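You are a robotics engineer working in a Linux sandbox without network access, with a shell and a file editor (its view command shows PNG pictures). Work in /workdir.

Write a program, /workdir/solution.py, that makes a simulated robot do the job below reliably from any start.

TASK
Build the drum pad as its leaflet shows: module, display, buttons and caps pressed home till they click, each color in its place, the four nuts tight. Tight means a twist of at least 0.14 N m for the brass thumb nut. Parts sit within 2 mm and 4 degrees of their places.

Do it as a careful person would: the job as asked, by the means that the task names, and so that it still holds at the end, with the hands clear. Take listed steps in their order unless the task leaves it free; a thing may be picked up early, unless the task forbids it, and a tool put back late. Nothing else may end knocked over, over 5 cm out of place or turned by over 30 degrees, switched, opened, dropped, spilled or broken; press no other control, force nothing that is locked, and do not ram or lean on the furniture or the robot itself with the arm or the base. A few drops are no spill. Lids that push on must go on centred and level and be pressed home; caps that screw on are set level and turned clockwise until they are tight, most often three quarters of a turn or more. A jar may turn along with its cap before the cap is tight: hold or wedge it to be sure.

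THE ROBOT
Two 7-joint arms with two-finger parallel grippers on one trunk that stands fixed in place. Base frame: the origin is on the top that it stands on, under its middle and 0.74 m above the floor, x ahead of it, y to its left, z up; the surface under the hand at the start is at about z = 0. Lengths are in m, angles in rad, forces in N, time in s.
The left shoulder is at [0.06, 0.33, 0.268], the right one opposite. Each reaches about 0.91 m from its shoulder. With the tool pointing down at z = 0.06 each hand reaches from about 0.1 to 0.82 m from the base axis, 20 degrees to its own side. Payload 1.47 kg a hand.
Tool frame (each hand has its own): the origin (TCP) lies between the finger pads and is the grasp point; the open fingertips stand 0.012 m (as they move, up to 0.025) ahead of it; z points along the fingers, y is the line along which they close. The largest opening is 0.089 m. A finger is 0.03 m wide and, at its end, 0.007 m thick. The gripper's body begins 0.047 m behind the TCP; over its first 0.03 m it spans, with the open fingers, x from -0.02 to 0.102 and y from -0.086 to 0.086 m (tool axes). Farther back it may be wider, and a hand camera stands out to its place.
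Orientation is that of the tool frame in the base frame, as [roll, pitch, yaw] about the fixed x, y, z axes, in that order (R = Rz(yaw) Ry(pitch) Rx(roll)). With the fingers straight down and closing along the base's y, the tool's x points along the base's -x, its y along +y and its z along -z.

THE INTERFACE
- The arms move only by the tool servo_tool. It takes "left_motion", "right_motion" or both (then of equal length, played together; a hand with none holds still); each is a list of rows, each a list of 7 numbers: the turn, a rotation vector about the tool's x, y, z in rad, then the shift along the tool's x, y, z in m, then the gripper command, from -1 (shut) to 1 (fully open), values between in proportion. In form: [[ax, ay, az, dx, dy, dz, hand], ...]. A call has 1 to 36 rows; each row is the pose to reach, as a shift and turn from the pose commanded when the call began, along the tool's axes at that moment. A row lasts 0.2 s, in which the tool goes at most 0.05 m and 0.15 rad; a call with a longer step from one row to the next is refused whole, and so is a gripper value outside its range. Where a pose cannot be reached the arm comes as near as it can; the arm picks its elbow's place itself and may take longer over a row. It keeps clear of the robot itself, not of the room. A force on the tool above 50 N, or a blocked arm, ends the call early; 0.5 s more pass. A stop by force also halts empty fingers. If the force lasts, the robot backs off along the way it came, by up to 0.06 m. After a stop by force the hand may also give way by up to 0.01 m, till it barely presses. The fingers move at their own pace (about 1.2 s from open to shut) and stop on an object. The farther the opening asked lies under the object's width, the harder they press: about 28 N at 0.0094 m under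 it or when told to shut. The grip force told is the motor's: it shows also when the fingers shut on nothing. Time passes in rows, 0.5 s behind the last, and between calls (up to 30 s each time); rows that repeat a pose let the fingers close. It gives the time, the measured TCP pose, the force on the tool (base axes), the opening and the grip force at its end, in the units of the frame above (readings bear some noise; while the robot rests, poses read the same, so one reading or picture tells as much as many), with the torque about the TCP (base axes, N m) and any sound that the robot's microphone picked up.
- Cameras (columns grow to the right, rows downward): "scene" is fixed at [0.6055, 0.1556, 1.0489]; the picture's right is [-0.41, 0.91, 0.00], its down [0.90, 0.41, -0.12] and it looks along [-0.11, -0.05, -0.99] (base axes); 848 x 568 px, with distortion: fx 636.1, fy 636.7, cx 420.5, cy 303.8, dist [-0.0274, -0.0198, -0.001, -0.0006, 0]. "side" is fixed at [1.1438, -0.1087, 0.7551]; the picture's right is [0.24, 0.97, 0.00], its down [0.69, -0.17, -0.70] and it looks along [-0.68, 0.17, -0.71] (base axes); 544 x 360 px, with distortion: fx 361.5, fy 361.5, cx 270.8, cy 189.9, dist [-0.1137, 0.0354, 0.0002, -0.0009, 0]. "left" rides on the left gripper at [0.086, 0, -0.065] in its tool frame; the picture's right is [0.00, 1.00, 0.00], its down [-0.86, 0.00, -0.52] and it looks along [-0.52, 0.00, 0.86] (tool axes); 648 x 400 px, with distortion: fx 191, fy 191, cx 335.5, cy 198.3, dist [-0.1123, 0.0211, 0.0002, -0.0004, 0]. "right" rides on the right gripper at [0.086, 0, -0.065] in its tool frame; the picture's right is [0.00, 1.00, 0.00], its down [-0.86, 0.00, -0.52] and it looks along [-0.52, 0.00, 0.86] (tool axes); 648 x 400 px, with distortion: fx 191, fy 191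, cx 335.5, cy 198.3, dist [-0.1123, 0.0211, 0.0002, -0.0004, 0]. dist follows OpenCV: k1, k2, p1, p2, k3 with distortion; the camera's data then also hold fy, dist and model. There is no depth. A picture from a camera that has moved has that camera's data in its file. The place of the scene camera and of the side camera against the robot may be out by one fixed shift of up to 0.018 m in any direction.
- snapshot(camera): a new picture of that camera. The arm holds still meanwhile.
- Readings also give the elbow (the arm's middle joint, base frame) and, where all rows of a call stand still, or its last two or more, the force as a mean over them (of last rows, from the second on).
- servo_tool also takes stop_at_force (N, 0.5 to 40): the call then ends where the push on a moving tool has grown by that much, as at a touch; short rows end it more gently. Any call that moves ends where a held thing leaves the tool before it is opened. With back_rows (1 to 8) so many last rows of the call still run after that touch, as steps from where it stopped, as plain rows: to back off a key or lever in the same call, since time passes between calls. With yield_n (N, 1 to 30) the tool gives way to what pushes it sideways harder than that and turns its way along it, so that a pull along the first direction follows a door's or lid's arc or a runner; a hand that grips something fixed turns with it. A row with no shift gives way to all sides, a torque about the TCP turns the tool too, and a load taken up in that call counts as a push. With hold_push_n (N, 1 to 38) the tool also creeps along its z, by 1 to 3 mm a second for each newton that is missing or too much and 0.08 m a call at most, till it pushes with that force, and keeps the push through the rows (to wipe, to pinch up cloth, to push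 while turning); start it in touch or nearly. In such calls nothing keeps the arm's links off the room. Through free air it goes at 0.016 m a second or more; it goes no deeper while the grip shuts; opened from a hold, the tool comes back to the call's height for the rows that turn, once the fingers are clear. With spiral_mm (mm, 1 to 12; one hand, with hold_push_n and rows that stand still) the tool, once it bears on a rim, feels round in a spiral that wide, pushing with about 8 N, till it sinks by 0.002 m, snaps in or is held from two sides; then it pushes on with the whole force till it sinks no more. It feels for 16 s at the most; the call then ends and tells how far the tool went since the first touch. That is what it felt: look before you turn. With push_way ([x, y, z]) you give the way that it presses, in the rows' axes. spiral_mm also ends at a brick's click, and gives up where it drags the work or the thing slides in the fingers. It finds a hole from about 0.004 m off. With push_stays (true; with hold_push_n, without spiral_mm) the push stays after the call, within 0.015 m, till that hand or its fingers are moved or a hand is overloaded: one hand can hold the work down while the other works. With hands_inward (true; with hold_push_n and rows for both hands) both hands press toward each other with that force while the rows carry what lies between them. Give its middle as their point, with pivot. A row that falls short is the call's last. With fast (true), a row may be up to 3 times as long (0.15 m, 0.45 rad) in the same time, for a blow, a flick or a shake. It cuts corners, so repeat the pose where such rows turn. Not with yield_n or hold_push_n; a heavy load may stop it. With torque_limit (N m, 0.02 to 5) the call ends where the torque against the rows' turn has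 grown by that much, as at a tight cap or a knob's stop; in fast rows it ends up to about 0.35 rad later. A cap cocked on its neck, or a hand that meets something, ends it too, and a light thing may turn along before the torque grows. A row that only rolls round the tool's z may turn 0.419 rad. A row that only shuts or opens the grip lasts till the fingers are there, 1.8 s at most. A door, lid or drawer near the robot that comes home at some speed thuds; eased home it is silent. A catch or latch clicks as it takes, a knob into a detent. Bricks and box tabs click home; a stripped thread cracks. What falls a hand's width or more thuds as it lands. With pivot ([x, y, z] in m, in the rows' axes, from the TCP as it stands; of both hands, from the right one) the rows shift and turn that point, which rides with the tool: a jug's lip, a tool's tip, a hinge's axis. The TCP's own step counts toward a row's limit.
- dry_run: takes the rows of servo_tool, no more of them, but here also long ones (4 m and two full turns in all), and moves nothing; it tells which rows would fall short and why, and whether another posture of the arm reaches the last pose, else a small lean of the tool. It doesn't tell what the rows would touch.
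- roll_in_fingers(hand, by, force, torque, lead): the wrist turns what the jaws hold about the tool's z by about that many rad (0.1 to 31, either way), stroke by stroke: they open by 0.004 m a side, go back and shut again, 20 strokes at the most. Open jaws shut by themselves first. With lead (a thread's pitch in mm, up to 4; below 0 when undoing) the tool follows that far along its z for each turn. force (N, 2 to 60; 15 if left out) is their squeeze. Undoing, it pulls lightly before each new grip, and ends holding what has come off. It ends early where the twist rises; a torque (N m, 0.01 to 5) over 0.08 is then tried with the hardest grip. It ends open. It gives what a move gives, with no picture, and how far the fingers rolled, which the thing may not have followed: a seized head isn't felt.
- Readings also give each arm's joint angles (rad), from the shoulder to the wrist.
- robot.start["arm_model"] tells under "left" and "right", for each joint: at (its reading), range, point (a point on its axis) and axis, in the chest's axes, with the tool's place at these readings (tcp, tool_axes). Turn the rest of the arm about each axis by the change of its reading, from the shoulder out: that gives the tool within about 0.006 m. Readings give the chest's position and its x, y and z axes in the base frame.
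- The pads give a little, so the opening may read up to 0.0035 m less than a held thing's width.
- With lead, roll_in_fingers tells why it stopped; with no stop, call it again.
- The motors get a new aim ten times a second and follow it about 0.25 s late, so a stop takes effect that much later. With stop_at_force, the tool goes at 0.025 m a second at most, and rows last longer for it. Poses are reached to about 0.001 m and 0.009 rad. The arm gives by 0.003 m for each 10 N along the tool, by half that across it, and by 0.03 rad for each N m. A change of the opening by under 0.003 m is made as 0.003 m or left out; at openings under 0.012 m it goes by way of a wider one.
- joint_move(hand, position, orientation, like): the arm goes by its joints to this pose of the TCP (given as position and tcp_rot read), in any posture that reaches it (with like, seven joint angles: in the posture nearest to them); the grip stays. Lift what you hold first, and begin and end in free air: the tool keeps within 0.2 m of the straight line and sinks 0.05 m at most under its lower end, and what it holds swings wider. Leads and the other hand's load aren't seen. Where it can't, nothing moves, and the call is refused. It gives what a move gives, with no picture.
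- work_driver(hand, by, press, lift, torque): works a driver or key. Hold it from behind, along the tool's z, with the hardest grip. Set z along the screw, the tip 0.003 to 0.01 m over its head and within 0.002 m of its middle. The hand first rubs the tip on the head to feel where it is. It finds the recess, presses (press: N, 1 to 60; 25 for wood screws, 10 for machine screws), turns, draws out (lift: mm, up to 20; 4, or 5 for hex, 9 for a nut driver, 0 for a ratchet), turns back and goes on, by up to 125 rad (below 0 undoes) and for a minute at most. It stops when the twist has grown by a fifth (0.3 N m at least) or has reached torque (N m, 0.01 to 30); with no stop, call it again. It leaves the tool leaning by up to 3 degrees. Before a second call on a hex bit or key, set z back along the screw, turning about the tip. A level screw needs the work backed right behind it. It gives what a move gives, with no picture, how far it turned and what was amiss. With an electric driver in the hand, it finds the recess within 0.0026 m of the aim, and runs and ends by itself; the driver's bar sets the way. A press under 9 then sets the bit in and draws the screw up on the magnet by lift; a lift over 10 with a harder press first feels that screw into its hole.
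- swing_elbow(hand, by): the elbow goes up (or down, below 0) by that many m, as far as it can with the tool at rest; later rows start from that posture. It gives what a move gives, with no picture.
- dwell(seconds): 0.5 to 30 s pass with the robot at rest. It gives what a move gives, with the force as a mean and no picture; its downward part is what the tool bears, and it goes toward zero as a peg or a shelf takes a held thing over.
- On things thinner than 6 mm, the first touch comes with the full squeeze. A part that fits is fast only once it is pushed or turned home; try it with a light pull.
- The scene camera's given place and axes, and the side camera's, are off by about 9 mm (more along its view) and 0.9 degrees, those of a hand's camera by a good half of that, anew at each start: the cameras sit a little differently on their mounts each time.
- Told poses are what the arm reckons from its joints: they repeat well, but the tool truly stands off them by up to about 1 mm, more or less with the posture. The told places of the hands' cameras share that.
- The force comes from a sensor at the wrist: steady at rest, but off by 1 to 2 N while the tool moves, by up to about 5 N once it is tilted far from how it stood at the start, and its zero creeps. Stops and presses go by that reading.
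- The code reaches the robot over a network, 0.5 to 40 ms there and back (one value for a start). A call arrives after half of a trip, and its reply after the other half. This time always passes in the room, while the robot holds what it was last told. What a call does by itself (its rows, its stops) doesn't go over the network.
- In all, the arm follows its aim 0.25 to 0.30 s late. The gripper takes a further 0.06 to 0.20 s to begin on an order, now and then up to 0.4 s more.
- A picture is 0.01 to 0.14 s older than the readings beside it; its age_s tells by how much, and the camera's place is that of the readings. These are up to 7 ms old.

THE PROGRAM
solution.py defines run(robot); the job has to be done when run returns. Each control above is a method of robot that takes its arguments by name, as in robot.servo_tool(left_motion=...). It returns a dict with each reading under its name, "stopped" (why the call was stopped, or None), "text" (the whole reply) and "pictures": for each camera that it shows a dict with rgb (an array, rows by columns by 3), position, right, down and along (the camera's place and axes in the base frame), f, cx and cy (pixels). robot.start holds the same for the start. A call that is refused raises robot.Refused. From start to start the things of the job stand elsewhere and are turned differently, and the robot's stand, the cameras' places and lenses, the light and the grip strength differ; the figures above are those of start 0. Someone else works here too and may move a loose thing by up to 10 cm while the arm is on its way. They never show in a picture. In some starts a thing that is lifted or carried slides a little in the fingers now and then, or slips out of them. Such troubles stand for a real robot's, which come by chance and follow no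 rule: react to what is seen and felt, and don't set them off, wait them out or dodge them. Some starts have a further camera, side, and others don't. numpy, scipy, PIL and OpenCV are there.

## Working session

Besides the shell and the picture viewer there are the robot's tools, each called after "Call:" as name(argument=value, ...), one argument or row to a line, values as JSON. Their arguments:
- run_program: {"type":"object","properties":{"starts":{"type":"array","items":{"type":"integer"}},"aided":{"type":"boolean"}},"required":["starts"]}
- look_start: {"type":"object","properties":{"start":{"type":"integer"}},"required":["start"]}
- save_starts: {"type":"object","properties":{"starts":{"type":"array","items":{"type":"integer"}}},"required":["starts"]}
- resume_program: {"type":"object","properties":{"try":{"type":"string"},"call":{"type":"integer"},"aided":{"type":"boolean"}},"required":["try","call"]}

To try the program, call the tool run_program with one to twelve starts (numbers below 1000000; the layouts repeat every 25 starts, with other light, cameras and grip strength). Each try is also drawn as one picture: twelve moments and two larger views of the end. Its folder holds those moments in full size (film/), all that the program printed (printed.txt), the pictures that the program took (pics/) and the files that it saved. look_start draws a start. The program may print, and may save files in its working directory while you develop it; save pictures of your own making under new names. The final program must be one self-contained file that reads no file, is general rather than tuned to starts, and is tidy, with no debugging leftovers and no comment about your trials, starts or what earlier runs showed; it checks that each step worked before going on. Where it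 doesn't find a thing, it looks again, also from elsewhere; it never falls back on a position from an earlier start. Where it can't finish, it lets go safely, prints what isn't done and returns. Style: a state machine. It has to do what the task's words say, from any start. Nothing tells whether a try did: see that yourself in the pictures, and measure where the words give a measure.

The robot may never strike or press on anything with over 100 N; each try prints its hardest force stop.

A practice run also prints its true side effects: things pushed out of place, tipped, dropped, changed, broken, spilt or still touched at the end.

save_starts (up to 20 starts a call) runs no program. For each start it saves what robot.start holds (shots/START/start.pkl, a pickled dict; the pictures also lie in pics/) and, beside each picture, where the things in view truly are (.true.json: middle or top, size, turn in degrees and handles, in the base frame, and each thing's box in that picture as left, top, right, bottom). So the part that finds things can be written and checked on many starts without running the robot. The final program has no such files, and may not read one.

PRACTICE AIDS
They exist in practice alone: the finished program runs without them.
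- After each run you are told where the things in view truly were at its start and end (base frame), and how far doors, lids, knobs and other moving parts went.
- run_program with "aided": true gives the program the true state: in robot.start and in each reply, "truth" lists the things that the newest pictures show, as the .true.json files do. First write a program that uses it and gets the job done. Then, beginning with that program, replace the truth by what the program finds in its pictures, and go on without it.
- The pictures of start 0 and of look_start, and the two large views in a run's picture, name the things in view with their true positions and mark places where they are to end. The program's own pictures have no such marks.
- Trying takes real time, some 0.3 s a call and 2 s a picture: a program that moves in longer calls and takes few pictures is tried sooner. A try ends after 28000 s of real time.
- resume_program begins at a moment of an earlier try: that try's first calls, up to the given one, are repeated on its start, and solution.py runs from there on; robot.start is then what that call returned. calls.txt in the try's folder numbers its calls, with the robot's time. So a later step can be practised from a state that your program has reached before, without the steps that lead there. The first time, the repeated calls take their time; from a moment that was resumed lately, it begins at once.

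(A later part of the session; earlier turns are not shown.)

```bash
cd /workdir; cat src/h_job.py
```

```text
# ------------------------------------------------------------------------------------------------
# The job
# ------------------------------------------------------------------------------------------------

LOOKING = 0.056
TIGHT = 0.23
STROKE = 2.8
THREAD = 0.8 * MM
HANGING = 0.026
FIRM = 32
HARDEST = 47
HOPS = [np.r_[[np.zeros(3)], ring(0, 0, 0, radius, count)[:, :3]] for radius, count in ((1.3, 6), (2.5, 10))]


class Job:
    """The state machine. Each state is a method that returns the next; None ends the job."""

    def __init__(self, robot):
        self.robot = robot
        self.arms = [Arm(robot, side) for side in ("right", "left")]
        self.arm, self.todo = self.arms[0], list(STEPS)
        self.planner = self.bench = self.scene_camera = None
        self.part = self.plan = self.held = self.place = self.seat = None
        self.width = 0.0
        self.setbacks = self.moves = self.tries = self.states = 0

    def run(self):
        state = self.survey
        while state:
            self.states += 1
            try:
                state = state()
            except (Setback, self.robot.Refused) as trouble:
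                print(f"Setback with {self.step}: {trouble}.")
                self.setbacks += 1
                state = self.recover if self.setbacks < 14 else None
        print("Not done: " + ", ".join(map(str, self.todo)) + "." if self.todo else "All done.")

    @property
    def step(self):
        return self.todo[0] if self.todo else "the last move"

    # Helpers

    def travel(self, goal, opening=None):
        """Takes the working arm to goal, over everything and with what it holds."""
        arm, load, pace = self.arm, np.zeros((0, 3)), BRISK
        if self.held and self.step.kind in PANELS:
            boxes = PANELS[self.step.kind].blocks
            load, pace = self.held(box_points(*boxes[0], 0.02)), STEADY
        elif self.held:
            load = self.part.at(self.held).skin
        if opening is not None and arm.aim.p[2] < 0.09 and opening > arm.grip:
            arm.lift(0.09 - arm.aim.p[2])
        arm.grip = arm.grip if opening is None else opening
        if arm.aim.near(goal, 0.012, 0.15):
            path = [goal]
        else:
            path = self.planner.route(arm, goal, load) if self.planner else list(arm.arc(goal))
        arm.follow(path, goal, pace)
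        if self.held and arm.opening < self.width - 5 * MM:
            raise Setback("it left the fingers")

    def park(self):
        if not self.arm.pose.near(self.arm.home, 0.01, 0.05):
            self.travel(self.arm.home, FULL_OPENING)
            self.arm.unwind()

    def use(self, arm):
        if arm is not self.arm:
            self.park()
            self.arm = arm

    def view_from(self, pose, opening=LOOKING):
        """A list of the view from that pose; it is empty if there is no pose."""
        if pose is None:
            return []
        with contextlib.suppress(FellShort):
            self.travel(pose, opening)
        return [self.arm.look()]

    def scene_view(self):
        for arm in self.arms:
            self.use(arm)
        self.park()
        return View(self.robot.snapshot(camera="scene")["pictures"]["scene"])

    def own_panel(self):
        """The loose panel on the working arm's side, and that side of the mat."""
        return ("plate", -1) if self.arm.side == "right" else ("board", 1)

    def views_over(self, point, height, turns):
        yaws = self.arm.azimuth(point) + np.array(turns) * DEG
        return [view for yaw in yaws for view in self.view_from(
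            self.planner.viewpoint(self.arm, point, height, yaw=yaw), FULL_OPENING)]

    def views_along_mat(self, v):
        points = self.bench.mat([(self.own_panel()[1] * u, v, MAT) for u in (0.36, 0.21, 0.06)])
        return [view for point in points for view in self.views_over(point, 0.21, [0])]

    def find(self, views, centre, radius, lost=False):
        """Brings the map up to date around centre. Gives the nearest part for this step there."""
        views = [self.bench.paint(view) for view in views]
        found = self.bench.find_parts(views, centre, radius, self.step.colour if lost else None)
        self.bench.renew(found, views, centre, radius, [(s.kind, s.colour) for s in self.todo])
        return min((part for part in self.wanted() if part in found),
                   key=lambda part: apart(part.pose.p, centre), default=None)

    def wanted(self):
        return [part for part in self.bench.loose
                if (part.kind, part.colour) == (self.step.kind, self.step.colour)]

    def take(self, pose):
        """Comes down on the thing at that pose as planned and closes the fingers on it."""
        arm, plan = self.arm, self.plan
        self.travel(plan.pick.raised(HOVER), plan.opening)
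        arm.settle(plan.pick, 0.8 * MM)
        arm.lower(arm.pose.p[2] - plan.pick.p[2], 6, SLOW)
        if arm.pose.p[2] > plan.pick.p[2] + 2 * MM:
            raise Setback("the fingers met something on their way down")
        arm.open_to(0)
        self.width, held = plan.opening - 2 * GAP, plan.pick.inverse() * pose
        if not -4.5 * MM < arm.opening - self.width < 1.5 * MM:
            arm.open_to(max(plan.opening, arm.opening + GAP))
            raise Setback("the fingers didn't close on it as they should")
        self.held = held.shifted(arm.pose.local(plan.pick.p) * [1, 0, 1])
        self.place = self.bench.case.inverse() * plan.put * held
        self.tries, arm.clicked = 0, False

    def height(self):
        """How far what is held stands above its seat."""
        return (self.arm.pose * self.held).p[2] - self.seat.p[2]

    def lower_in(self):
        """Lowers what is held into its seat, trying around the place if need be. True if it went in."""
        arm, fit, panel = self.arm, FITS[self.step.kind], self.step.kind in PANELS
        home = self.seat * self.held.inverse()
        firm = fit.probe if panel or self.step.kind == "nut" else FIRM
        for hop in HOPS[self.tries]:
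            goal = home.shifted(home.R @ hop)
            arm.move(goal.at_height(arm.aim.p[2]))
            if self.height() > fit.entry + 8 * MM:
                arm.lower(self.height() - fit.entry - 5 * MM, 5, SLOW)
            arm.settle(goal, angle=0.004 if panel else 0.012)
            arm.press(lambda z: firm if z < home.p[2] + fit.mouth else fit.probe, home.p[2] - 2 * MM)
            if arm.clicked or self.height() < fit.mouth:
                return True
            arm.lift(max(fit.entry - self.height(), 0) + 4 * MM)
        self.tries += 1
        if self.tries == len(HOPS):
            raise Setback("it doesn't go in")
        return False

    def let_go(self):
        self.held = None
        self.arm.open_to(self.plan.opening)

    def done(self):
        if self.step.kind not in PANELS:
            self.bench.fitted.append(self.part.at(self.place))
        self.todo.pop(0)
        self.setbacks = self.moves = self.states = 0
        self.part = None
        return self.choose

    # States: finding things

    def survey(self):
        """Finds the panels, calibrates both hands' cameras on them and maps the parts."""
        scene = self.scene_view()
        rough, panels, views = search_kit(scene), {}, [scene]
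        self.bench = Bench(rough, search_leaflet(scene, rough["case"]))
        self.planner = Planner(self.bench, self.arms)
        for arm in self.arms:
            self.use(arm)
            name, side = self.own_panel()
            own = self.views_over(rough[name].p, 0.2, [70 * side, -70 * side])
            along = self.views_along_mat(-0.17)
            case = self.views_over(rough["case"]((0.05 * side, 0, 0)), 0.2, [60, -60])
            shown = [name] * len(own) + [None] * len(along) + ["case"] * len(case)
            found, misfit = calibrate(arm, own + along + case, shown, rough)
            if misfit > 0.8 or not {name, "case"} <= set(found):
                raise Setback(f"the {arm.side} camera's pictures don't agree")
            off = panels.setdefault("case", found["case"]).p - found["case"].p
            arm.bias, panels[name] = arm.bias + off, found[name].shifted(off)
            views += own + along + case
        align_scene(scene, rough, panels)
        self.bench = Bench(panels, search_leaflet(scene, panels["case"]))
        self.planner = Planner(self.bench, self.arms)
        self.scene_camera = scene.told
        self.find(views, self.bench.case.p, 0.62)
        return self.choose

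    def choose(self):
        if not self.todo or self.setbacks > 8 or self.states > 90:
            return self.finish
        if self.step.kind in PANELS:
            return self.take_panel
        if self.part not in self.wanted():
            self.part = min(self.wanted(), key=lambda part: part.pose.tilt - part.score, default=None)
        return self.inspect if self.part else self.search

    def search(self):
        """Looks over the whole mat again for a part that is missing."""
        scene = self.scene_view()
        scene.told = self.scene_camera
        views = [scene]
        for arm in self.arms:
            self.use(arm)
            views += self.views_along_mat(-0.17) + self.views_along_mat(0.02)
        if not self.find(views, self.bench.case.p, 0.62, lost=True):
            raise Setback("it is nowhere to be seen")
        return self.choose

    def inspect(self):
        """Looks at the part from two sides or more, and plans what to do with it."""
        point = self.part.pose.p
        plan = self.planner.for_part(self.part, self.step, self.moves)
        self.use(plan.arm if plan else min(self.arms, key=lambda a: abs(apart(point, a.shoulder) - 0.45)))
        viewpoint = functools.partial(self.planner.viewpoint, self.arm)
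        above = plan.pick.raised(HOVER) if plan else viewpoint(point, 0.17)
        views = self.view_from(viewpoint(point, 0.17, unlike=[above(MOUNT.p)] if above else []))
        views += self.view_from(above)
        self.part = self.find(views, point, 0.07, lost=True)
        if not self.part:
            for _ in range(2):
                views += self.view_from(viewpoint(point, 0.22, unlike=[v.camera.p for v in views]))
            self.part = self.find(views[-2:], point, 0.16, lost=True)
            return self.choose
        if self.part.lead < 0.05 and self.part.kind in ("nut", "cap"):
            for way in (1, -1):
                side = way * level(heading(self.part.pose.axis))
                views += self.view_from(viewpoint(self.part.pose.p, 0.13, side=side))
            self.part = self.find(views, self.part.pose.p, 0.03, lost=True)
        self.plan = self.part and self.planner.for_part(self.part, self.step, self.moves)
        if not self.plan:
            self.part = None
            raise Setback("there is no way to take it")
        return self.take_part if self.plan.arm is self.arm or plan is self.plan else self.choose

    # States: the board and the plate

    def take_panel(self):
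        """Looks at the case from where the panel will hang over it, then takes the panel."""
        name = self.step.kind
        for look_at in ("case", name, None):
            self.plan = self.planner.for_panel(self.step)
            if not self.plan:
                raise Setback("there is no way to take it")
            self.use(self.plan.arm)
            if look_at == "case":
                view, = self.view_from(self.plan.put.raised(HANGING), self.plan.opening)
                self.seat = self.bench.locate(view, "case", LOOSE) * self.step.place
            elif look_at:
                view, = self.view_from(self.plan.pick.raised(HOVER), self.plan.opening)
                self.bench.locate(view, name)
        self.take(self.bench.panels[name])
        return self.fit_panel

    def fit_panel(self):
        """Hangs the panel over the case, sees how it sits in the fingers and lowers it."""
        arm, name = self.arm, self.step.kind
        self.travel((self.seat * self.held.inverse()).raised(HANGING))
        pose, share = fit_edges(PANELS[name].edges, arm.pose * self.held, [arm.look()], LOOSE,
                                (8, 5, 3, 2, 1.5, 1.2))
        if share < 0.45:
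            raise Setback("it doesn't show as it should in the fingers")
        self.held = arm.pose.inverse() * pose
        if not self.lower_in():
            return self.fit_panel
        self.let_go()
        self.bench.mounted[name] = self.step.place
        self.bench.update()
        return self.done()

    # States: the small parts

    def take_part(self):
        pose = self.part.pose
        self.take(Pose.flat(pose.p, pose.yaw) if self.plan.final else pose)
        self.bench.loose.remove(self.part)
        return self.fit_part if self.plan.final else self.set_down

    def set_down(self):
        """Puts the part on a free spot of the mat, turned as planned."""
        self.travel(self.plan.put.raised(HOVER))
        if not self.arm.lower(HOVER - 6 * MM, 4, SLOW):
            self.arm.lower(self.arm.pose.p[2] - self.plan.put.p[2] + MM, 4)
        pose = self.arm.pose * self.held
        self.let_go()
        if pose.tilt < 35 * DEG:
            pose = Pose.flat(pose.p, pose.yaw).at_height(MAT + self.part.shape.height / 2)
        self.part = self.part.at(pose)
        self.bench.loose.append(self.part)
        self.moves += 1
        self.arm.lift(HOVER)
        return self.choose

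    def fit_part(self):
        """Holds the part over its seat, sees both in one picture and lowers it in."""
        arm, fit = self.arm, FITS[self.step.kind]
        self.travel((self.bench.case * self.place * self.held.inverse()).raised(0.08 - fit.foot))
        view = self.bench.paint(arm.look())
        held = in_fingers(self.part.at(self.held), view)
        if not held.pose.near(self.held, 2.2 * MM, 0.3) or held.askew:
            self.held = held.pose
            raise Setback("it has slid in the fingers")
        self.held = held.pose
        view.hide(arm.pose(held.skin))
        self.bench.locate(view)
        self.seat = self.bench.case * self.place
        if not self.lower_in():
            return self.fit_part
        self.let_go()
        return self.screw if self.step.kind == "nut" else self.press

    def above_part(self):
        """Shuts the fingers a little above the fitted part. Gives the tool's height at its top."""
        arm = self.arm
        top = self.seat.p[2] + self.part.shape.height / 2 + tip_lead(0)
        arm.move(Pose(self.seat.p, arm.aim.R).at_height(top + 0.007))
        arm.open_to(0)
        return top

    def press(self):
        """Presses the part home with the shut fingers."""
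        arm = self.arm
        if not arm.clicked:
            top = self.above_part()
            arm.press(lambda z: HARDEST, top - 3 * MM)
            arm.move(arm.pose.at_height(top + 0.007))
        if not arm.clicked:
            raise Setback("it didn't click")
        return self.done()

    def screw(self):
        """Runs the nut down stroke by stroke, till the twist shows that it is tight."""
        arm = self.arm
        for _ in range(12):
            arm.roll_to(STROKE)
            arm.open_to(0)
            tight = arm.roll_to(-STROKE, torque_limit=TIGHT)
            arm.open_to(self.plan.opening)
            if tight:
                return self.done()
            lowest = self.seat.p[2] - self.part.shape.height / 2 + 2.5 * MM + tip_lead(self.width)
            arm.move(arm.aim.at_height(max(arm.aim.p[2] - THREAD, lowest)))
        raise Setback("it doesn't get tight")

    # States: trouble and the end

    def recover(self):
        """Gets the hand clear, and puts down what it still holds."""
        arm = self.arm
        arm.aim = arm.pose
        arm.play([arm.aim] * 2)
        if self.held and arm.opening < self.width - 5 * MM:
            if self.part:
                self.part = self.part.at((arm.pose * self.held).at_height(0.02))
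                self.bench.loose.append(self.part)
            self.held = None
        arm.lift(max(0.12 - arm.aim.p[2], 0.01))
        if self.held and self.step.kind in PANELS:
            self.travel((self.bench.panels[self.step.kind] * self.held.inverse()).raised(HOVER))
            arm.lower(HOVER + 3 * MM, 4, SLOW)
            self.let_go()
        elif self.held:
            self.plan = self.planner.set_aside(arm, self.part.at(self.held), self.plan.opening) or self.plan
            return self.set_down
        self.park()
        if self.setbacks > 8:
            return self.finish
        return self.choose if self.scene_camera else self.survey

    def finish(self):
        for arm in self.arms:
            self.use(arm)
        self.park()


def run(robot):
    Job(robot).run()
```

```bash
cd /workdir; cat src/d_arm.py; cat dev.py e1.py
```

```text
# ------------------------------------------------------------------------------------------------
# The arms
# ------------------------------------------------------------------------------------------------

WRIST = np.array([0, 0, -0.25])
BRISK = (0.08, 0.3)
STEADY = (0.03, 0.14)
SLOW = (0.005, 0.1)
FEELING = (0.002, 0.1)


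class Setback(Exception):
    """Something didn't go as it should; the text tells what."""


class FellShort(Setback):
    """An arm couldn't get to where it was sent."""


class Arm:
    """One arm: its readings, the pose last commanded (aim), its kinematics and its moves."""

    def __init__(self, robot, side):
        self.robot, self.side = robot, side
        chest = Pose(robot.start["chest position"], np.transpose(robot.start["chest axes"]))
        model = robot.start["arm_model"][side]
        self.zero, self.limits = np.array(model["at"]), np.array(model["range"])
        self.pivots, self.hinges = chest(model["point"]), unit(model["axis"] @ chest.R.T)
        tool_axes = turn(turn_vector(np.transpose(model["tool_axes"])))
        self.tool = chest * Pose(model["tcp"], tool_axes)
        self.shoulder, self.senses = self.pivots[0], np.sign(self.hinges[:, 2])
        outward = np.sign(self.shoulder[1]) * 25 * DEG
        self.home = Pose(self.shoulder + 0.27 * level(outward), pointing(outward)).at_height(0.36)
        self.mount, self.bias, self.grip = MOUNT, np.zeros(3), FULL_OPENING
        self.missed, self.clicked = [], False
        self.read(robot.start)
        self.aim = self.pose

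    def read(self, reply):
        def value(name):
            return np.array(reply[f"{self.side}_{name}"], float)

        axes = Rotation.from_euler("xyz", value("tcp_rot")).as_matrix()
        self.reading = Pose(value("position"), axes)
        self.joints, self.opening = value("joint angles"), float(value("gripper_width"))
        self.force, self.torque = value("ft_force"), value("ft_torque")
        self.clicked |= any(sound in str(reply.get("heard")) for sound in ("snap", "click"))
        return reply

    @property
    def pose(self):
        return self.reading.shifted(self.bias)

    @property
    def twist(self):
        """How far the last joint has turned the camera's side to the left."""
        return self.joints[6] * self.senses[6]

    def look(self):
        return View(self.robot.snapshot(camera=self.side)["pictures"][self.side], self)

    def azimuth(self, point):
        return heading(point - self.shoulder)

    def forward(self, joints):
        """For rows of joint angles: the tool's poses, and a point and the axis of each joint."""
        link, points, axes = Poses(0 * joints[:, :3], [np.eye(3)] * len(joints)), [], []
        for pivot, hinge, angles in zip(self.pivots, self.hinges, (joints - self.zero).T):
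            points.append(link.p + link.R @ pivot)
            axes.append(link.R @ hinge)
            turned = link.R @ Rotation.from_rotvec(np.outer(angles, hinge)).as_matrix()
            link = Poses(points[-1] - turned @ pivot, turned)
        return link * self.tool, np.stack(points, 1), np.stack(axes, 1)

    def polar(self, tools):
        """The wrist's radius and azimuth about the shoulder, and the tool's angles from there."""
        wrist = tools.p + tools.R @ WRIST
        yaw, lean, roll = pointing_angles(tools.R)
        azimuth = self.azimuth(wrist)
        return np.array([apart(wrist, self.shoulder), azimuth, wrap(yaw - azimuth), lean, roll])

    def postures(self, tools):
        """Joint angles with the elbow high for these poses, and which are in easy reach."""
        _, azimuth, twist, lean, roll = self.polar(tools)
        joints = np.tile([0, 0, 0, 1.6, 0, np.pi - 1.6, 0], (len(tools), 1))
        joints[:, 0], joints[:, 6] = azimuth * self.senses[0], twist * self.senses[6]
        free = [0, 1, 3, 4, 5, 6]
        for share in np.minimum(np.arange(15) / 7, 1):
            wanted = pointing(azimuth + twist, lean * share, roll * share)
            reached, points, axes = self.forward(joints)
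            error = np.c_[tools.p + (tools.R - wanted) @ WRIST - reached.p,
                          turn_vector(wanted @ reached.R.transpose(0, 2, 1))]
            slope = np.concatenate([np.cross(axes, reached.p[:, None] - points), axes], 2)[:, free]
            step = np.linalg.solve(slope @ slope.transpose(0, 2, 1) + 1e-4 * np.eye(6),
                                   slope @ error[..., None])[..., 0]
            joints[:, free] += step / np.maximum(1, np.abs(step).max(1, keepdims=True) / 0.5)
        spare = np.minimum(joints - self.limits[:, 0], self.limits[:, 1] - joints).min(1)
        easy = ((np.abs(error).max(1) < MM) & (spare > 0.1) & (joints[:, 1] > -1)
                & (joints[:, 3] > 0.4) & (joints[:, 5] > 0.3))
        for pose in self.missed:
            easy &= (np.linalg.norm(tools.p - pose.p, axis=1) > 0.08) | (
                (tools.R * pose.R).sum((1, 2)) < 1 + 2 * np.cos(0.3))
        return joints, easy

    def arc(self, goal, ease=0):
        """A way round the shoulder to goal. With ease, the arm is drawn in and righted on the way."""
        ends = self.polar(Poses.of(self.aim, goal))
        ends[2, 0] = self.twist + wrap(ends[2, 0] - self.twist)
        share = np.linspace(0, 1, 25)
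        radius, azimuth, twist, lean, roll = ends[:, :1] + share * np.diff(ends)
        bow = ease * np.sin(np.pi * share)
        axes = pointing(azimuth + twist, lean * (1 - bow), roll * (1 - bow))
        wrist = self.shoulder + (radius + bow * (0.42 - radius) / 2)[:, None] * level(azimuth)
        places = wrist - axes @ WRIST
        places[:, 2] = self.aim.p[2] + share * (goal.p[2] - self.aim.p[2])
        return Poses(places, axes)

    def play(self, poses, **options):
        """Runs through poses, one a row. True if it was stopped on the way."""
        command = float(np.clip(2 * self.grip / FULL_OPENING - 1, -1, 1))
        for first in range(0, len(poses), 36):
            rows, last = [], np.zeros(3)
            for pose in poses[first:first + 36]:
                vector = turn_vector(self.aim.R.T @ pose.R)
                last = min(vector, vector - 2 * np.pi * unit(vector),
                           key=lambda v: np.linalg.norm(v - last))
                rows.append([*map(float, last), *map(float, self.aim.local(pose.p)), command])
            reply = self.read(self.robot.servo_tool(**{f"{self.side}_motion": rows}, **options))
            self.aim = self.pose if reply["stopped"] or "hold_push_n" in options else pose
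            if reply["stopped"]:
                return True
        return False

    @staticmethod
    def spaced(path, pace):
        """Picks rows from a finely sampled path, evenly and no farther apart than pace allows."""
        steps = np.array([a.step_to(b) for a, b in zip(path, path[1:])])
        lengths = (np.linalg.norm(steps.reshape(-1, 2, 3), axis=2) / pace).max(1) + 1e-9
        gone, rows = np.r_[0, np.cumsum(lengths)], []
        for mark in np.linspace(0, gone[-1], int(np.ceil(gone[-1])) + 1)[1:]:
            k = min(np.searchsorted(gone, mark), len(steps)) - 1
            rows.append(path[k].nudged(steps[k] * (mark - gone[k]) / lengths[k]))
        return rows

    def move(self, goal, pace=STEADY, **options):
        """A short, straight move. True if it was stopped."""
        return self.play(self.spaced([self.aim, goal], pace), **options)

    def lift(self, by):
        return self.move(self.aim.raised(by))

    def lower(self, by, force, pace=FEELING):
        """Goes down by so much, or till it touches with that force. True if it touched."""
        return self.move(self.aim.raised(-by), pace, stop_at_force=force)

    def follow(self, path, goal, pace):
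        """Goes up to a path, along it and down to goal."""
        rows = []
        for leg in ([self.aim, path[0]], path, [path[-1], goal]):
            if not all(pose.near(leg[0], 0.1 * MM, 0.001) for pose in leg):
                rows += self.spaced(leg, pace) + leg[-1:]
        stopped = self.play(rows or [goal], fast=pace is BRISK)
        if not stopped and not self.pose.near(goal, 2 * MM, 0.015):
            stopped = self.play([goal] * 2)
        if stopped:
            raise Setback(f"the {self.side} arm was stopped on its way")
        if not self.pose.near(goal, 2 * MM, 0.015):
            self.aim = self.pose
            if self.pose.near(goal, 15 * MM, 0.1):
                self.move(goal)
        if not self.pose.near(goal, 3 * MM, 0.03):
            self.aim = self.pose
            self.missed.append(goal)
            raise FellShort(f"the {self.side} arm fell short")
        if abs(self.joints[2] * np.sin(self.joints[1])) > (0.15 if self.joints[1] > 0.55 else 0.4):
            self.read(self.robot.swing_elbow(hand=self.side, by=0.3))

    def settle(self, goal, distance=0.45 * MM, angle=0.012):
        """Sinks a little, and takes out what the readings show it to be off the line above goal."""
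        for _ in range(3):
            step = self.pose.step_to(goal)
            step[3:] *= np.linalg.norm(step[3:]) > angle
            if np.linalg.norm(step[:2]) < distance and not step[3:].any():
                break
            self.move(self.aim.nudged(np.r_[0.7 * step[:2], -MM, 0.7 * step[3:]]))

    def open_to(self, opening):
        self.grip = opening
        self.play([self.aim])

    def press(self, forces, floor):
        """Presses down in stages, giving way sideways, till it clicks or the tool is at floor.

        forces(z) is the most that it may press with at the height z. It ends without load.
        """
        zero = self.force
        self.lower(self.pose.p[2] - floor, 4, (0.003, 0.1))
        for _ in range(30):
            push, z = self.force - zero, self.pose.p[2]
            if self.clicked or push[2] > forces(z) - 1 or z < floor:
                break
            depth = np.clip((forces(z) - push[2]) / 3.5, 0.7, 3.5)
            self.move(self.aim.shifted(np.r_[push[:2] / 7, -depth] * MM))
        self.move(self.pose)

    def roll_to(self, twist, **options):
        """Turns about the tool's axis till the last joint stands at twist. True if stopped."""
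        angles = np.linspace(0, self.twist - twist, int(abs(self.twist - twist) / 0.41) + 2)[1:]
        return self.play([self.aim * Pose.flat((0, 0, 0), a) for a in angles], **options)

    def unwind(self):
        """In free air, brings the joints back to the usual posture if they have left it."""
        joints = self.postures(Poses.of(self.pose))[0][0]
        if np.abs(joints - self.joints).max() > 1.3:
            self.read(self.robot.joint_move(
                hand=self.side, position=self.reading.p.tolist(), like=joints.tolist(),
                orientation=Rotation.from_matrix(self.reading.R).as_euler("xyz").tolist()))
            self.aim = self.pose


# ---- development only: recorder ----
import pickle, time, traceback, os
OUT = open('out.txt', 'w')
np.set_printoptions(suppress=True, linewidth=200)
def log(*a):
    print(*[np.round(x, 4) if isinstance(x, (np.ndarray, float)) else x for x in a], file=OUT, flush=True)
def print(*a, file=None, **k): OUT.write(" ".join(map(str, a)) + "\n"); OUT.flush()
def things(o):
    T=o.get('truth',[]);return T['things'] if isinstance(T,dict) else T
class Recorder:
    def __init__(s, robot):
        s._r = robot; s.start = robot.start; s.Refused = robot.Refused; s.f = open('rec.pkl', 'wb'); s.last = robot.start; s.n = 0; s.clock = 0; s.truth=[]
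        pickle.dump(('start', {}, s.slim(robot.start)), s.f); s.t0 = time.time()
    def slim(s, o):
        o = dict(o)
        if o.get('pictures'): o['pictures'] = {c: {k: (cv2.imencode('.png', np.asarray(v,np.uint8))[1] if k == 'rgb' else v) for k, v in p.items()} for c, p in o['pictures'].items()}
        return o
    def __getattr__(s, name):
        def call(**kw):
            s.n += 1
            try:
                o = getattr(s._r, name)(**kw)
            except s._r.Refused as e:
                pickle.dump((name, kw, ('refused', str(e))), s.f); s.f.flush(); log('  REFUSED', name, str(e)); raise
            pickle.dump((name, kw, s.slim(o)), s.f); s.f.flush(); s.last = o; s.clock = o.get('clock', s.clock)
            if name == 'snapshot': s.truth = things(o)
            ex = {k[:22]: str(v)[:100].replace('the force on the tool changed by as much as','F').replace(' (right hand)','').replace(' (left hand)','') for k, v in o.items() if v is not None and not k.startswith('stopped in') and not (name=='swing_elbow' and 'out of reach' in k) and k not in ('text', 'taken', 'pictures', 'truth', 'clock', 'chest position', 'chest axes') and not k.startswith(('left_', 'right_', 'left joints', 'right joints', 'hardest', 'stops so'))}
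            side = kw.get('hand') or ('left' if 'left_motion' in kw else 'right')
            opts = {k: v for k, v in kw.items() if not k.endswith('motion') and k != 'fast'}
            if name != 'snapshot': log('     #%d %.1f %s %s n%d' % (s.n, s.clock, side[0], name[:5], len(kw.get(side + '_motion', []))), (np.array(o[side + '_position']) * 1000).round(1), 'w%.1f' % (o[side + '_gripper_width'] * 1000), 'F', o[side + '_ft_force'], 'Tz', o[side + '_ft_torque'][2], opts or '', ex or '')
            else: log('     #%d look' % s.n, kw['camera'])
            return o
        return call
def desc(p):
    if not p:return 'NONE'
    a=pointing_angles(p.pick.R);b=pointing_angles(p.put.R)
    return '%s %s c%.1f pick(l%d r%d) put(l%d R%.2f)'%(p.arm.side[0],'FIT' if p.final else 'stage',p.cost,a[1]/DEG,a[2]/DEG,b[1]/DEG,apart(p.put.p,p.arm.shoulder))
def versus(robot, pose, word):
    T=[t for t in robot.truth if word in t['name']]
    if not T: return ''
    t=min(T,key=lambda t:np.linalg.norm(pose.p-t['centre']));e=(pose.p-t['centre'])/MM
    return '' if np.linalg.norm(e)>25 else 'ERR %s tilt %.1f/%s yaw %.2f'%(e.round(2),pose.tilt/DEG,t['tilt'],wrap(pose.yaw-t['yaw']*DEG)/DEG)
class Saver(pickle.Pickler):
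    def persistent_id(s, o):
        if isinstance(o, Recorder): return 'robot'
        if isinstance(o, Relief): return 'relief'
class Loader(pickle.Unpickler):
    def persistent_load(s, k): return s.robot if k == 'robot' else None
    def find_class(s, m, n): return globals()[n] if n in globals() and not m.startswith(('numpy','builtins','copy')) else super().find_class(m, n)
def load_job(path, robot):
    L = Loader(open(path, 'rb')); L.robot = robot; job, name = L.load()
    if job.bench:
        job.bench.update()
        for p in job.bench.loose+job.bench.fitted+[job.part]:
            if p:p.shape=SHAPES[p.kind]
    return job, name
STATES = [n for n in ('survey choose search inspect take_panel fit_panel check_panel take_part set_down fit_part press screw check_nut recover finish').split() if hasattr(Job, n)]
def instrument():
    import sys, types
    if __name__ not in sys.modules or getattr(sys.modules[__name__], 'Job', None) is not Job:
        m = types.ModuleType(__name__); m.__dict__.update(globals()); sys.modules[__name__] = m
    os.makedirs('st', exist_ok=True)
    def wrapped(name, f):
        def state(job):
            r = job.robot
            if name != 'choose':
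                log('STATE #%d %.1f %s %s wall %d' % (r.n, r.clock, name, job.step, time.time() - r.t0))
                with open('st/%d_%s.pkl' % (r.n, name), 'wb') as o: Saver(o).dump((job, name))
            if globals().get('STOP') and STOP(job, name): return None
            try: nxt = f(job)
            except Setback as e: log('SETBACK', job.step, e); raise
            if name == 'survey': log('  parts', len(job.bench.loose), 'bias', [(a.bias/MM).round(1) for a in job.arms])
            if name == 'inspect' and job.part: log('  part sc %.2f lead %.2f tilt %d' % (job.part.score, job.part.lead, job.part.pose.tilt / DEG), desc(job.plan), versus(r, job.part.pose, job.part.kind))
            return nxt
        return state
    for n in STATES: setattr(Job, n, wrapped(n, getattr(Job, n)))
    f0 = Job.lower_in
    def lower_in(job, *a):
        k = job.step.kind
        log('  held', (job.held.p / MM).round(2), (turn_vector((job.seat*job.held.inverse()).R@job.plan.put.R.T) / DEG).round(2), versus(job.robot, job.arm.pose * job.held, k))
        for n in job.bench.mounted: log('  ', n, versus(job.robot, job.bench.panels[n], n))
        try: return f0(job, *a)
        finally: log('  height %.1f' % (job.height() / MM), 'clicked', job.arm.clicked, 'xy', (job.arm.pose.R.T@((job.arm.pose * job.held).p - job.seat.p) / MM).round(2)[:2])
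    Job.lower_in = lower_in
    f2 = globals()['in_fingers']
    def in_fingers(part, view):
        o = f2(part, view); log('  in_fingers sc %.2f askew %d' % (o.score, o.askew), (part.pose.step_to(o.pose) * [1000,1000,1000,57.3,57.3,57.3]).round(1)); return o
    globals()['in_fingers'] = in_fingers
    f3 = Arm.press
    def press(arm, forces, floor):
        n = arm.robot.n; f3(arm, forces, floor); log('  pressed calls', arm.robot.n - n, 'over floor %.1f' % ((arm.pose.p[2] - floor) / MM), arm.clicked)
    Arm.press = press
    f1 = globals()['fit_edges']
    def fit_edges(*a, **k):
        o = f1(*a, **k); log('  fit_edges n%d share %.2f' % (len(a[0]), o[1]), (a[1].step_to(o[0]) * [1000,1000,1000,57.3,57.3,57.3]).round(2)); return o
    globals()['fit_edges'] = fit_edges
def run(robot):
    robot = Recorder(robot); instrument()
    try:
        if globals().get('RESUME'):
            job, name = load_job(RESUME, robot); robot.n = int(os.path.basename(RESUME).split('_')[0])
            job.survey = getattr(job, name); job.run()
        else:
            job = Job(robot)
            if globals().get('PREP'): PREP(job)
            job.run()
    except Exception: log(traceback.format_exc()); raise
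    log('END', robot.clock, 'wall', time.time() - robot.t0, [str(s) for s in job.todo])
def PREP(job):
    log('cwd', os.getcwd(), os.path.exists('/workdir/runs'), os.listdir('.'))
    S=list(STEPS); g=int(round(job.robot.start['right_position'][0]*1e4))%3
    first=[S[:7],[S[0],S[3]]+S[8:14],[S[0],S[3]]+S[16:]+S[14:16]][g]
    job.todo=first+[s for s in S if s not in first]; job.left=20-len(first); log('group',g)
STOP=lambda job,name: len(job.todo)<=job.left or job.setbacks>4 or job.robot.clock>800
```

```bash
cd /workdir; for s in 25 30 38; do echo == $s; ./lg 17 $s | tail -50; done; cat runs/017_start30/printed.txt | tail -20
```

```text
== 25
 board ERR [ 0.47 -0.08 -20. ] tilt 0.0/0 yaw -0.60
 plate ERR [ 0.47 -1.08 2. ] tilt 0.0/0 yaw 0.40
 pressed calls 7 over floor 1.6 True
 height -0.4 clicked True xy [-0.69 -0.24]
#270 444.1 press the red button at (24, -50)
#270 444.1 inspect the blue button at (72, -50)
 part sc 0.74 lead 0.29 tilt 84 l stage c6.2 pick(l-14 r0) put(l69 R0.33) ERR [ 0.33 -0.02 -0.48] tilt 84.0/84 yaw 118.42
#278 456.6 take_part the blue button at (72, -50)
#284 471.3 set_down the blue button at (72, -50)
#289 481.7 inspect the blue button at (72, -50)
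 part sc 0.93 lead 0.19 tilt 0 r FIT c0.4 pick(l0 r0) put(l0 R0.58) ERR [ 0.31 -0.48 0.25] tilt 0.0/0 yaw -66.00
#300 499.1 take_part the blue button at (72, -50)
#306 510.2 fit_part the blue button at (72, -50)
 in_fingers sc 0.81 askew 1 [-2.4 -0. 4. 0. 7.5 0. ]
SETBACK the blue button at (72, -50) it has slid in the fingers
#308 512.1 recover the blue button at (72, -50)
#310 514.6 set_down the blue button at (72, -50)
#315 523.9 inspect the blue button at (72, -50)
 part sc 0.97 lead 0.23 tilt 0 r FIT c0.3 pick(l0 r0) put(l0 R0.58) ERR [ 0.67 -0.88 0.26] tilt 0.0/0 yaw -73.01
#319 528.8 take_part the blue button at (72, -50)
#322 537.0 fit_part the blue button at (72, -50)
 in_fingers sc 0.88 askew 1 [-2.5 -0. 4. 0. 8.1 -0. ]
SETBACK the blue button at (72, -50) it has slid in the fingers
#324 538.8 recover the blue button at (72, -50)
#326 541.5 set_down the blue button at (72, -50)
#331 550.7 inspect the blue button at (72, -50)
 part sc 0.95 lead 0.24 tilt 0 r FIT c0.3 pick(l0 r0) put(l0 R0.58) ERR [ 0.79 -0.31 0.26] tilt 0.0/0 yaw -74.02
#335 555.6 take_part the blue button at (72, -50)
#338 563.2 fit_part the blue button at (72, -50)
 in_fingers sc 0.84 askew 1 [-2.5 -0. 3.9 0. 8.1 0. ]
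SETBACK the blue button at (72, -50) it has slid in the fingers
#340 565.0 recover the blue button at (72, -50)
#342 567.5 set_down the blue button at (72, -50)
#347 576.4 inspect the blue button at (72, -50)
 part sc 0.94 lead 0.22 tilt 0 r FIT c0.3 pick(l0 r0) put(l0 R0.58) ERR [-0.15 -0.04 0.26] tilt 0.0/0 yaw -74.01
#351 581.5 take_part the blue button at (72, -50)
#355 590.3 fit_part the blue button at (72, -50)
 in_fingers sc 0.82 askew 1 [-1.3 -0. 3.1 0. 9. 0. ]
SETBACK the blue button at (72, -50) it has slid in the fingers
#357 592.2 recover the blue button at (72, -50)
#359 594.9 set_down the blue button at (72, -50)
#364 604.0 inspect the blue button at (72, -50)
 part sc 0.95 lead 0.25 tilt 0 r FIT c0.3 pick(l0 r0) put(l0 R0.58) ERR [ 0.41 -0.99 0.26] tilt 0.0/0 yaw -75.00
#368 608.8 take_part the blue button at (72, -50)
#371 617.5 fit_part the blue button at (72, -50)
 in_fingers sc 0.87 askew 1 [-2. -0. 3.9 0. 8.4 0. ]
SETBACK the blue button at (72, -50) it has slid in the fingers
#373 620.1 recover the blue button at (72, -50)
Not done: the blue button at (72, -50), the blue module at (-54, 19), the slate display at (0, 52), the brass nut at (-100, -72), the brass nut at (100, 72), the brass nu
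END 620.1.0843 ['the blue button at (72, -50)', 'the blue module at (-54, 19)', 'the slate display at (0, 52)', 'the brass nut at (-100, -72)', 'the brass nut at (100, 72
== 30
cwd /workdir/runs/017_start30 True ['.link', 'solution.py', 'rec.pkl', 'printed.txt', 'out.txt', 'pics', 'st']
group 0
#0 0.0 survey the board
== 38
cwd /workdir/runs/017_start38 True ['.link', 'solution.py', 'rec.pkl', 'printed.txt', 'out.txt', 'pics', 'st']
group 1
#0 0.0 survey the board
 parts 18 bias [array([0. , 0. , 0.4]), array([0.6, 0.6, 0.5])]
#36 43.2 take_panel the board
#45 56.7 fit_panel the board
 held [ -0.6 -15.82 28.39] [-0. -0.03 0.27] ERR [ -0.35 0.09 -20.25] tilt 0.5/0 yaw -0.40
 pressed calls 6 over floor 2.1 False
 height 0.1 clicked False xy [-0.4 -0.08]
#60 78.2 take_panel the plate
#73 101.5 fit_panel the plate
 held [ 0.09 0.13 24.3 ] [ 0.07 -0.02 0.07] ERR [ 0.42 -0.61 2.88] tilt 0.4/0 yaw 0.02
 board ERR [ 0.29 0.45 -20. ] tilt 0.0/0 yaw 0.08
 pressed calls 3 over floor 2.6 False
 height 0.6 clicked False xy [0.08 0.17]
#85 118.7 inspect the red button at (-72, -8)
 part sc 0.73 lead 0.34 tilt 84 r stage c5.6 pick(l-14 r0) put(l69 R0.56) ERR [ 0.11 0.39 -0.49] tilt 84.0/84 yaw -111.18
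#91 127.2 take_part the red button at (-72, -8)
#95 135.7 set_down the red button at (-72, -8)
SETBACK the red button at (-72, -8) the right arm fell short
#98 142.6 recover the red button at (-72, -8)
#100 144.7 set_down the red button at (-72, -8)
SETBACK the red button at (-72, -8) the right arm was stopped on its way
#101 148.1 recover the red button at (-72, -8)
#103 150.3 set_down the red button at (-72, -8)
SETBACK the red button at (-72, -8) the right arm was stopped on its way
#104 152.1 recover the red button at (-72, -8)
#106 154.3 set_down the red button at (-72, -8)
SETBACK the red button at (-72, -8) the right arm was stopped on its way
#107 156.0 recover the red button at (-72, -8)
#109 158.3 set_down the red button at (-72, -8)
SETBACK the red button at (-72, -8) the right arm was stopped on its way
#110 160.1 recover the red button at (-72, -8)
Not done: the red button at (-72, -8), the yellow button at (-24, -8), the green button at (24, -8), the blue button at (72, -8), the white button at (-72, -50), the whit
END 160.1.1714 ['the red button at (-72, -8)', 'the yellow button at (-24, -8)', 'the green button at (24, -8)', 'the blue button at (72, -8)', 'the white button at (-72,
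```

```bash
cd /workdir; tail -8 runs/017_start30/out.txt | cut -c1-250; ls -la runs/017_start30; cat runs/017_start30/calls.txt | tail -5; echo; ./lg 17 38 91 102
```

```text
  fit_edges n170 share 0.98 [-0.96  1.4   5.22  0.34  0.13 -0.3 ]
  fit_edges n170 share 0.96 [-0.28 -0.25  5.11 -0.29 -0.21 -0.34]
  fit_edges n184 share 0.84 [ 1.36  1.19  3.95 -0.02  0.74 -0.16]
  fit_edges n184 share 0.71 [ 1.33 -4.    2.04  2.58  1.01  0.56]
  fit_edges n184 share 0.56 [ 3.95 -2.47 -0.03  1.69  5.01  0.88]
  fit_edges n184 share 0.90 [-1.   -0.68 -0.54 -0.29 -0.39 -0.37]
  fit_edges n566 share 0.78 [ 2.88  7.1   6.58 -0.67  1.56  0.42]
  fit_edges n80 share 0.86 [ 3.1  -0.64  0.    0.    0.    0.41]
total 9188
drwxr-xr-x  5 agent agent    4096 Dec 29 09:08 .
drwxr-xr-x 47 agent agent    4096 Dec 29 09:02 ..
-rw-r--r--  1 agent agent     652 Jan  1  1970 calls.txt
drwxr-xr-x  2 agent agent    4096 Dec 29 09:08 film
-rw-r--r--  1 agent agent 1337385 Jan  1  1970 film.png
-rw-r--r--  1 agent agent    2783 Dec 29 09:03 out.txt
drwxr-xr-x  2 agent agent    4096 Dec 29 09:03 pics
-rw-r--r--  1 agent agent       0 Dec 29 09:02 printed.txt
-rw-r--r--  1 agent agent 7934909 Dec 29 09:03 rec.pkl
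-rw-r--r--  1 agent agent  101551 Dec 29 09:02 solution.py
drwxr-xr-x  2 agent agent    4096 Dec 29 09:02 st
29 34.0 s snapshot
30 35.7 s servo_tool
31 35.7 s snapshot
32 37.8 s servo_tool
33 37.8 s snapshot

 #91 look right
 part sc 0.73 lead 0.34 tilt 84 r stage c5.6 pick(l-14 r0) put(l69 R0.56) ERR [ 0.11 0.39 -0.49] tilt 84.0/84 yaw -111.18
STATE #91 127.2 take_part the red button at (-72, -8) wall 747
 #92 130.3 r n2 [554.9 30.4 89. ] w36.7 F [0.5, 0.0, -0.2] Tz -0.02 
 #93 131.5 r swing n0 [554.8 30.4 89. ] w36.7 F [0.3, 0.2, -0.2] Tz -0.02 {hand: right, by: 0.3} 
 #94 134.3 r n10 [554.7 29.9 39.3] w36.7 F [0.4, 0.1, 0.0] Tz -0.01 {saf: 6} 
 #95 135.7 r n1 [554.9 30. 40.5] w28.8 F [0.2, 0.2, 0.3] Tz -0.01 
STATE #95 135.7 set_down the red button at (-72, -8) wall 758
 #96 139.8 r n17 [527.6 -12.4 99.4] w28.8 F [0.4, 0.2, -0.1] Tz -0.07 {the right forearm lean: }
 #97 141.3 r n2 [528. -13.3 99.6] w28.8 F [0.4, 0.5, -0.1] Tz -0.09 {the right forearm lean: }
 #98 142.6 r n1 [528. -10.6 102.3] w28.8 F [0.3, 0.1, -0.2] Tz -0.06 {row 1: the arm was blocked (forearm on something outside); the commanded pos, the right forearm lean: }
SETBACK the red button at (-72, -8) the right arm fell short
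Setback with the red button at (-72, -8): the right arm fell short.
STATE #98 142.6 recover the red button at (-72, -8) wall 770
 #99 143.8 r n2 [528.1 -10.6 102.5] w28.8 F [0.4, 0.1, -0.2] Tz -0.06 {the right forearm lean: }
 #100 144.7 r n1 [527.8 -12.3 116.1] w28.8 F [0.2, 0.3, -0.1] Tz -0.06 {the right forearm lean: }
STATE #100 144.7 set_down the red button at (-72, -8) wall 773
 #101 148.1 r n12 [572.7 -21.4 108.1] w28.8 F [0.3, 0.3, 0.0] Tz -0.07 {row 12: the arm was blocked; the commanded pose is now the measured one, the right forearm lean: }
SETBACK the red button at (-72, -8) the right arm was stopped on its way
Setback with the red button at (-72, -8): the right arm was stopped on its way.
STATE #101 148.1 recover the red button at (-72, -8) wall 777
 #102 149.4 r n2 [572.9 -21.3 108.2] w28.8 F [0.1, 0.4, -0.2] Tz -0.07 
```

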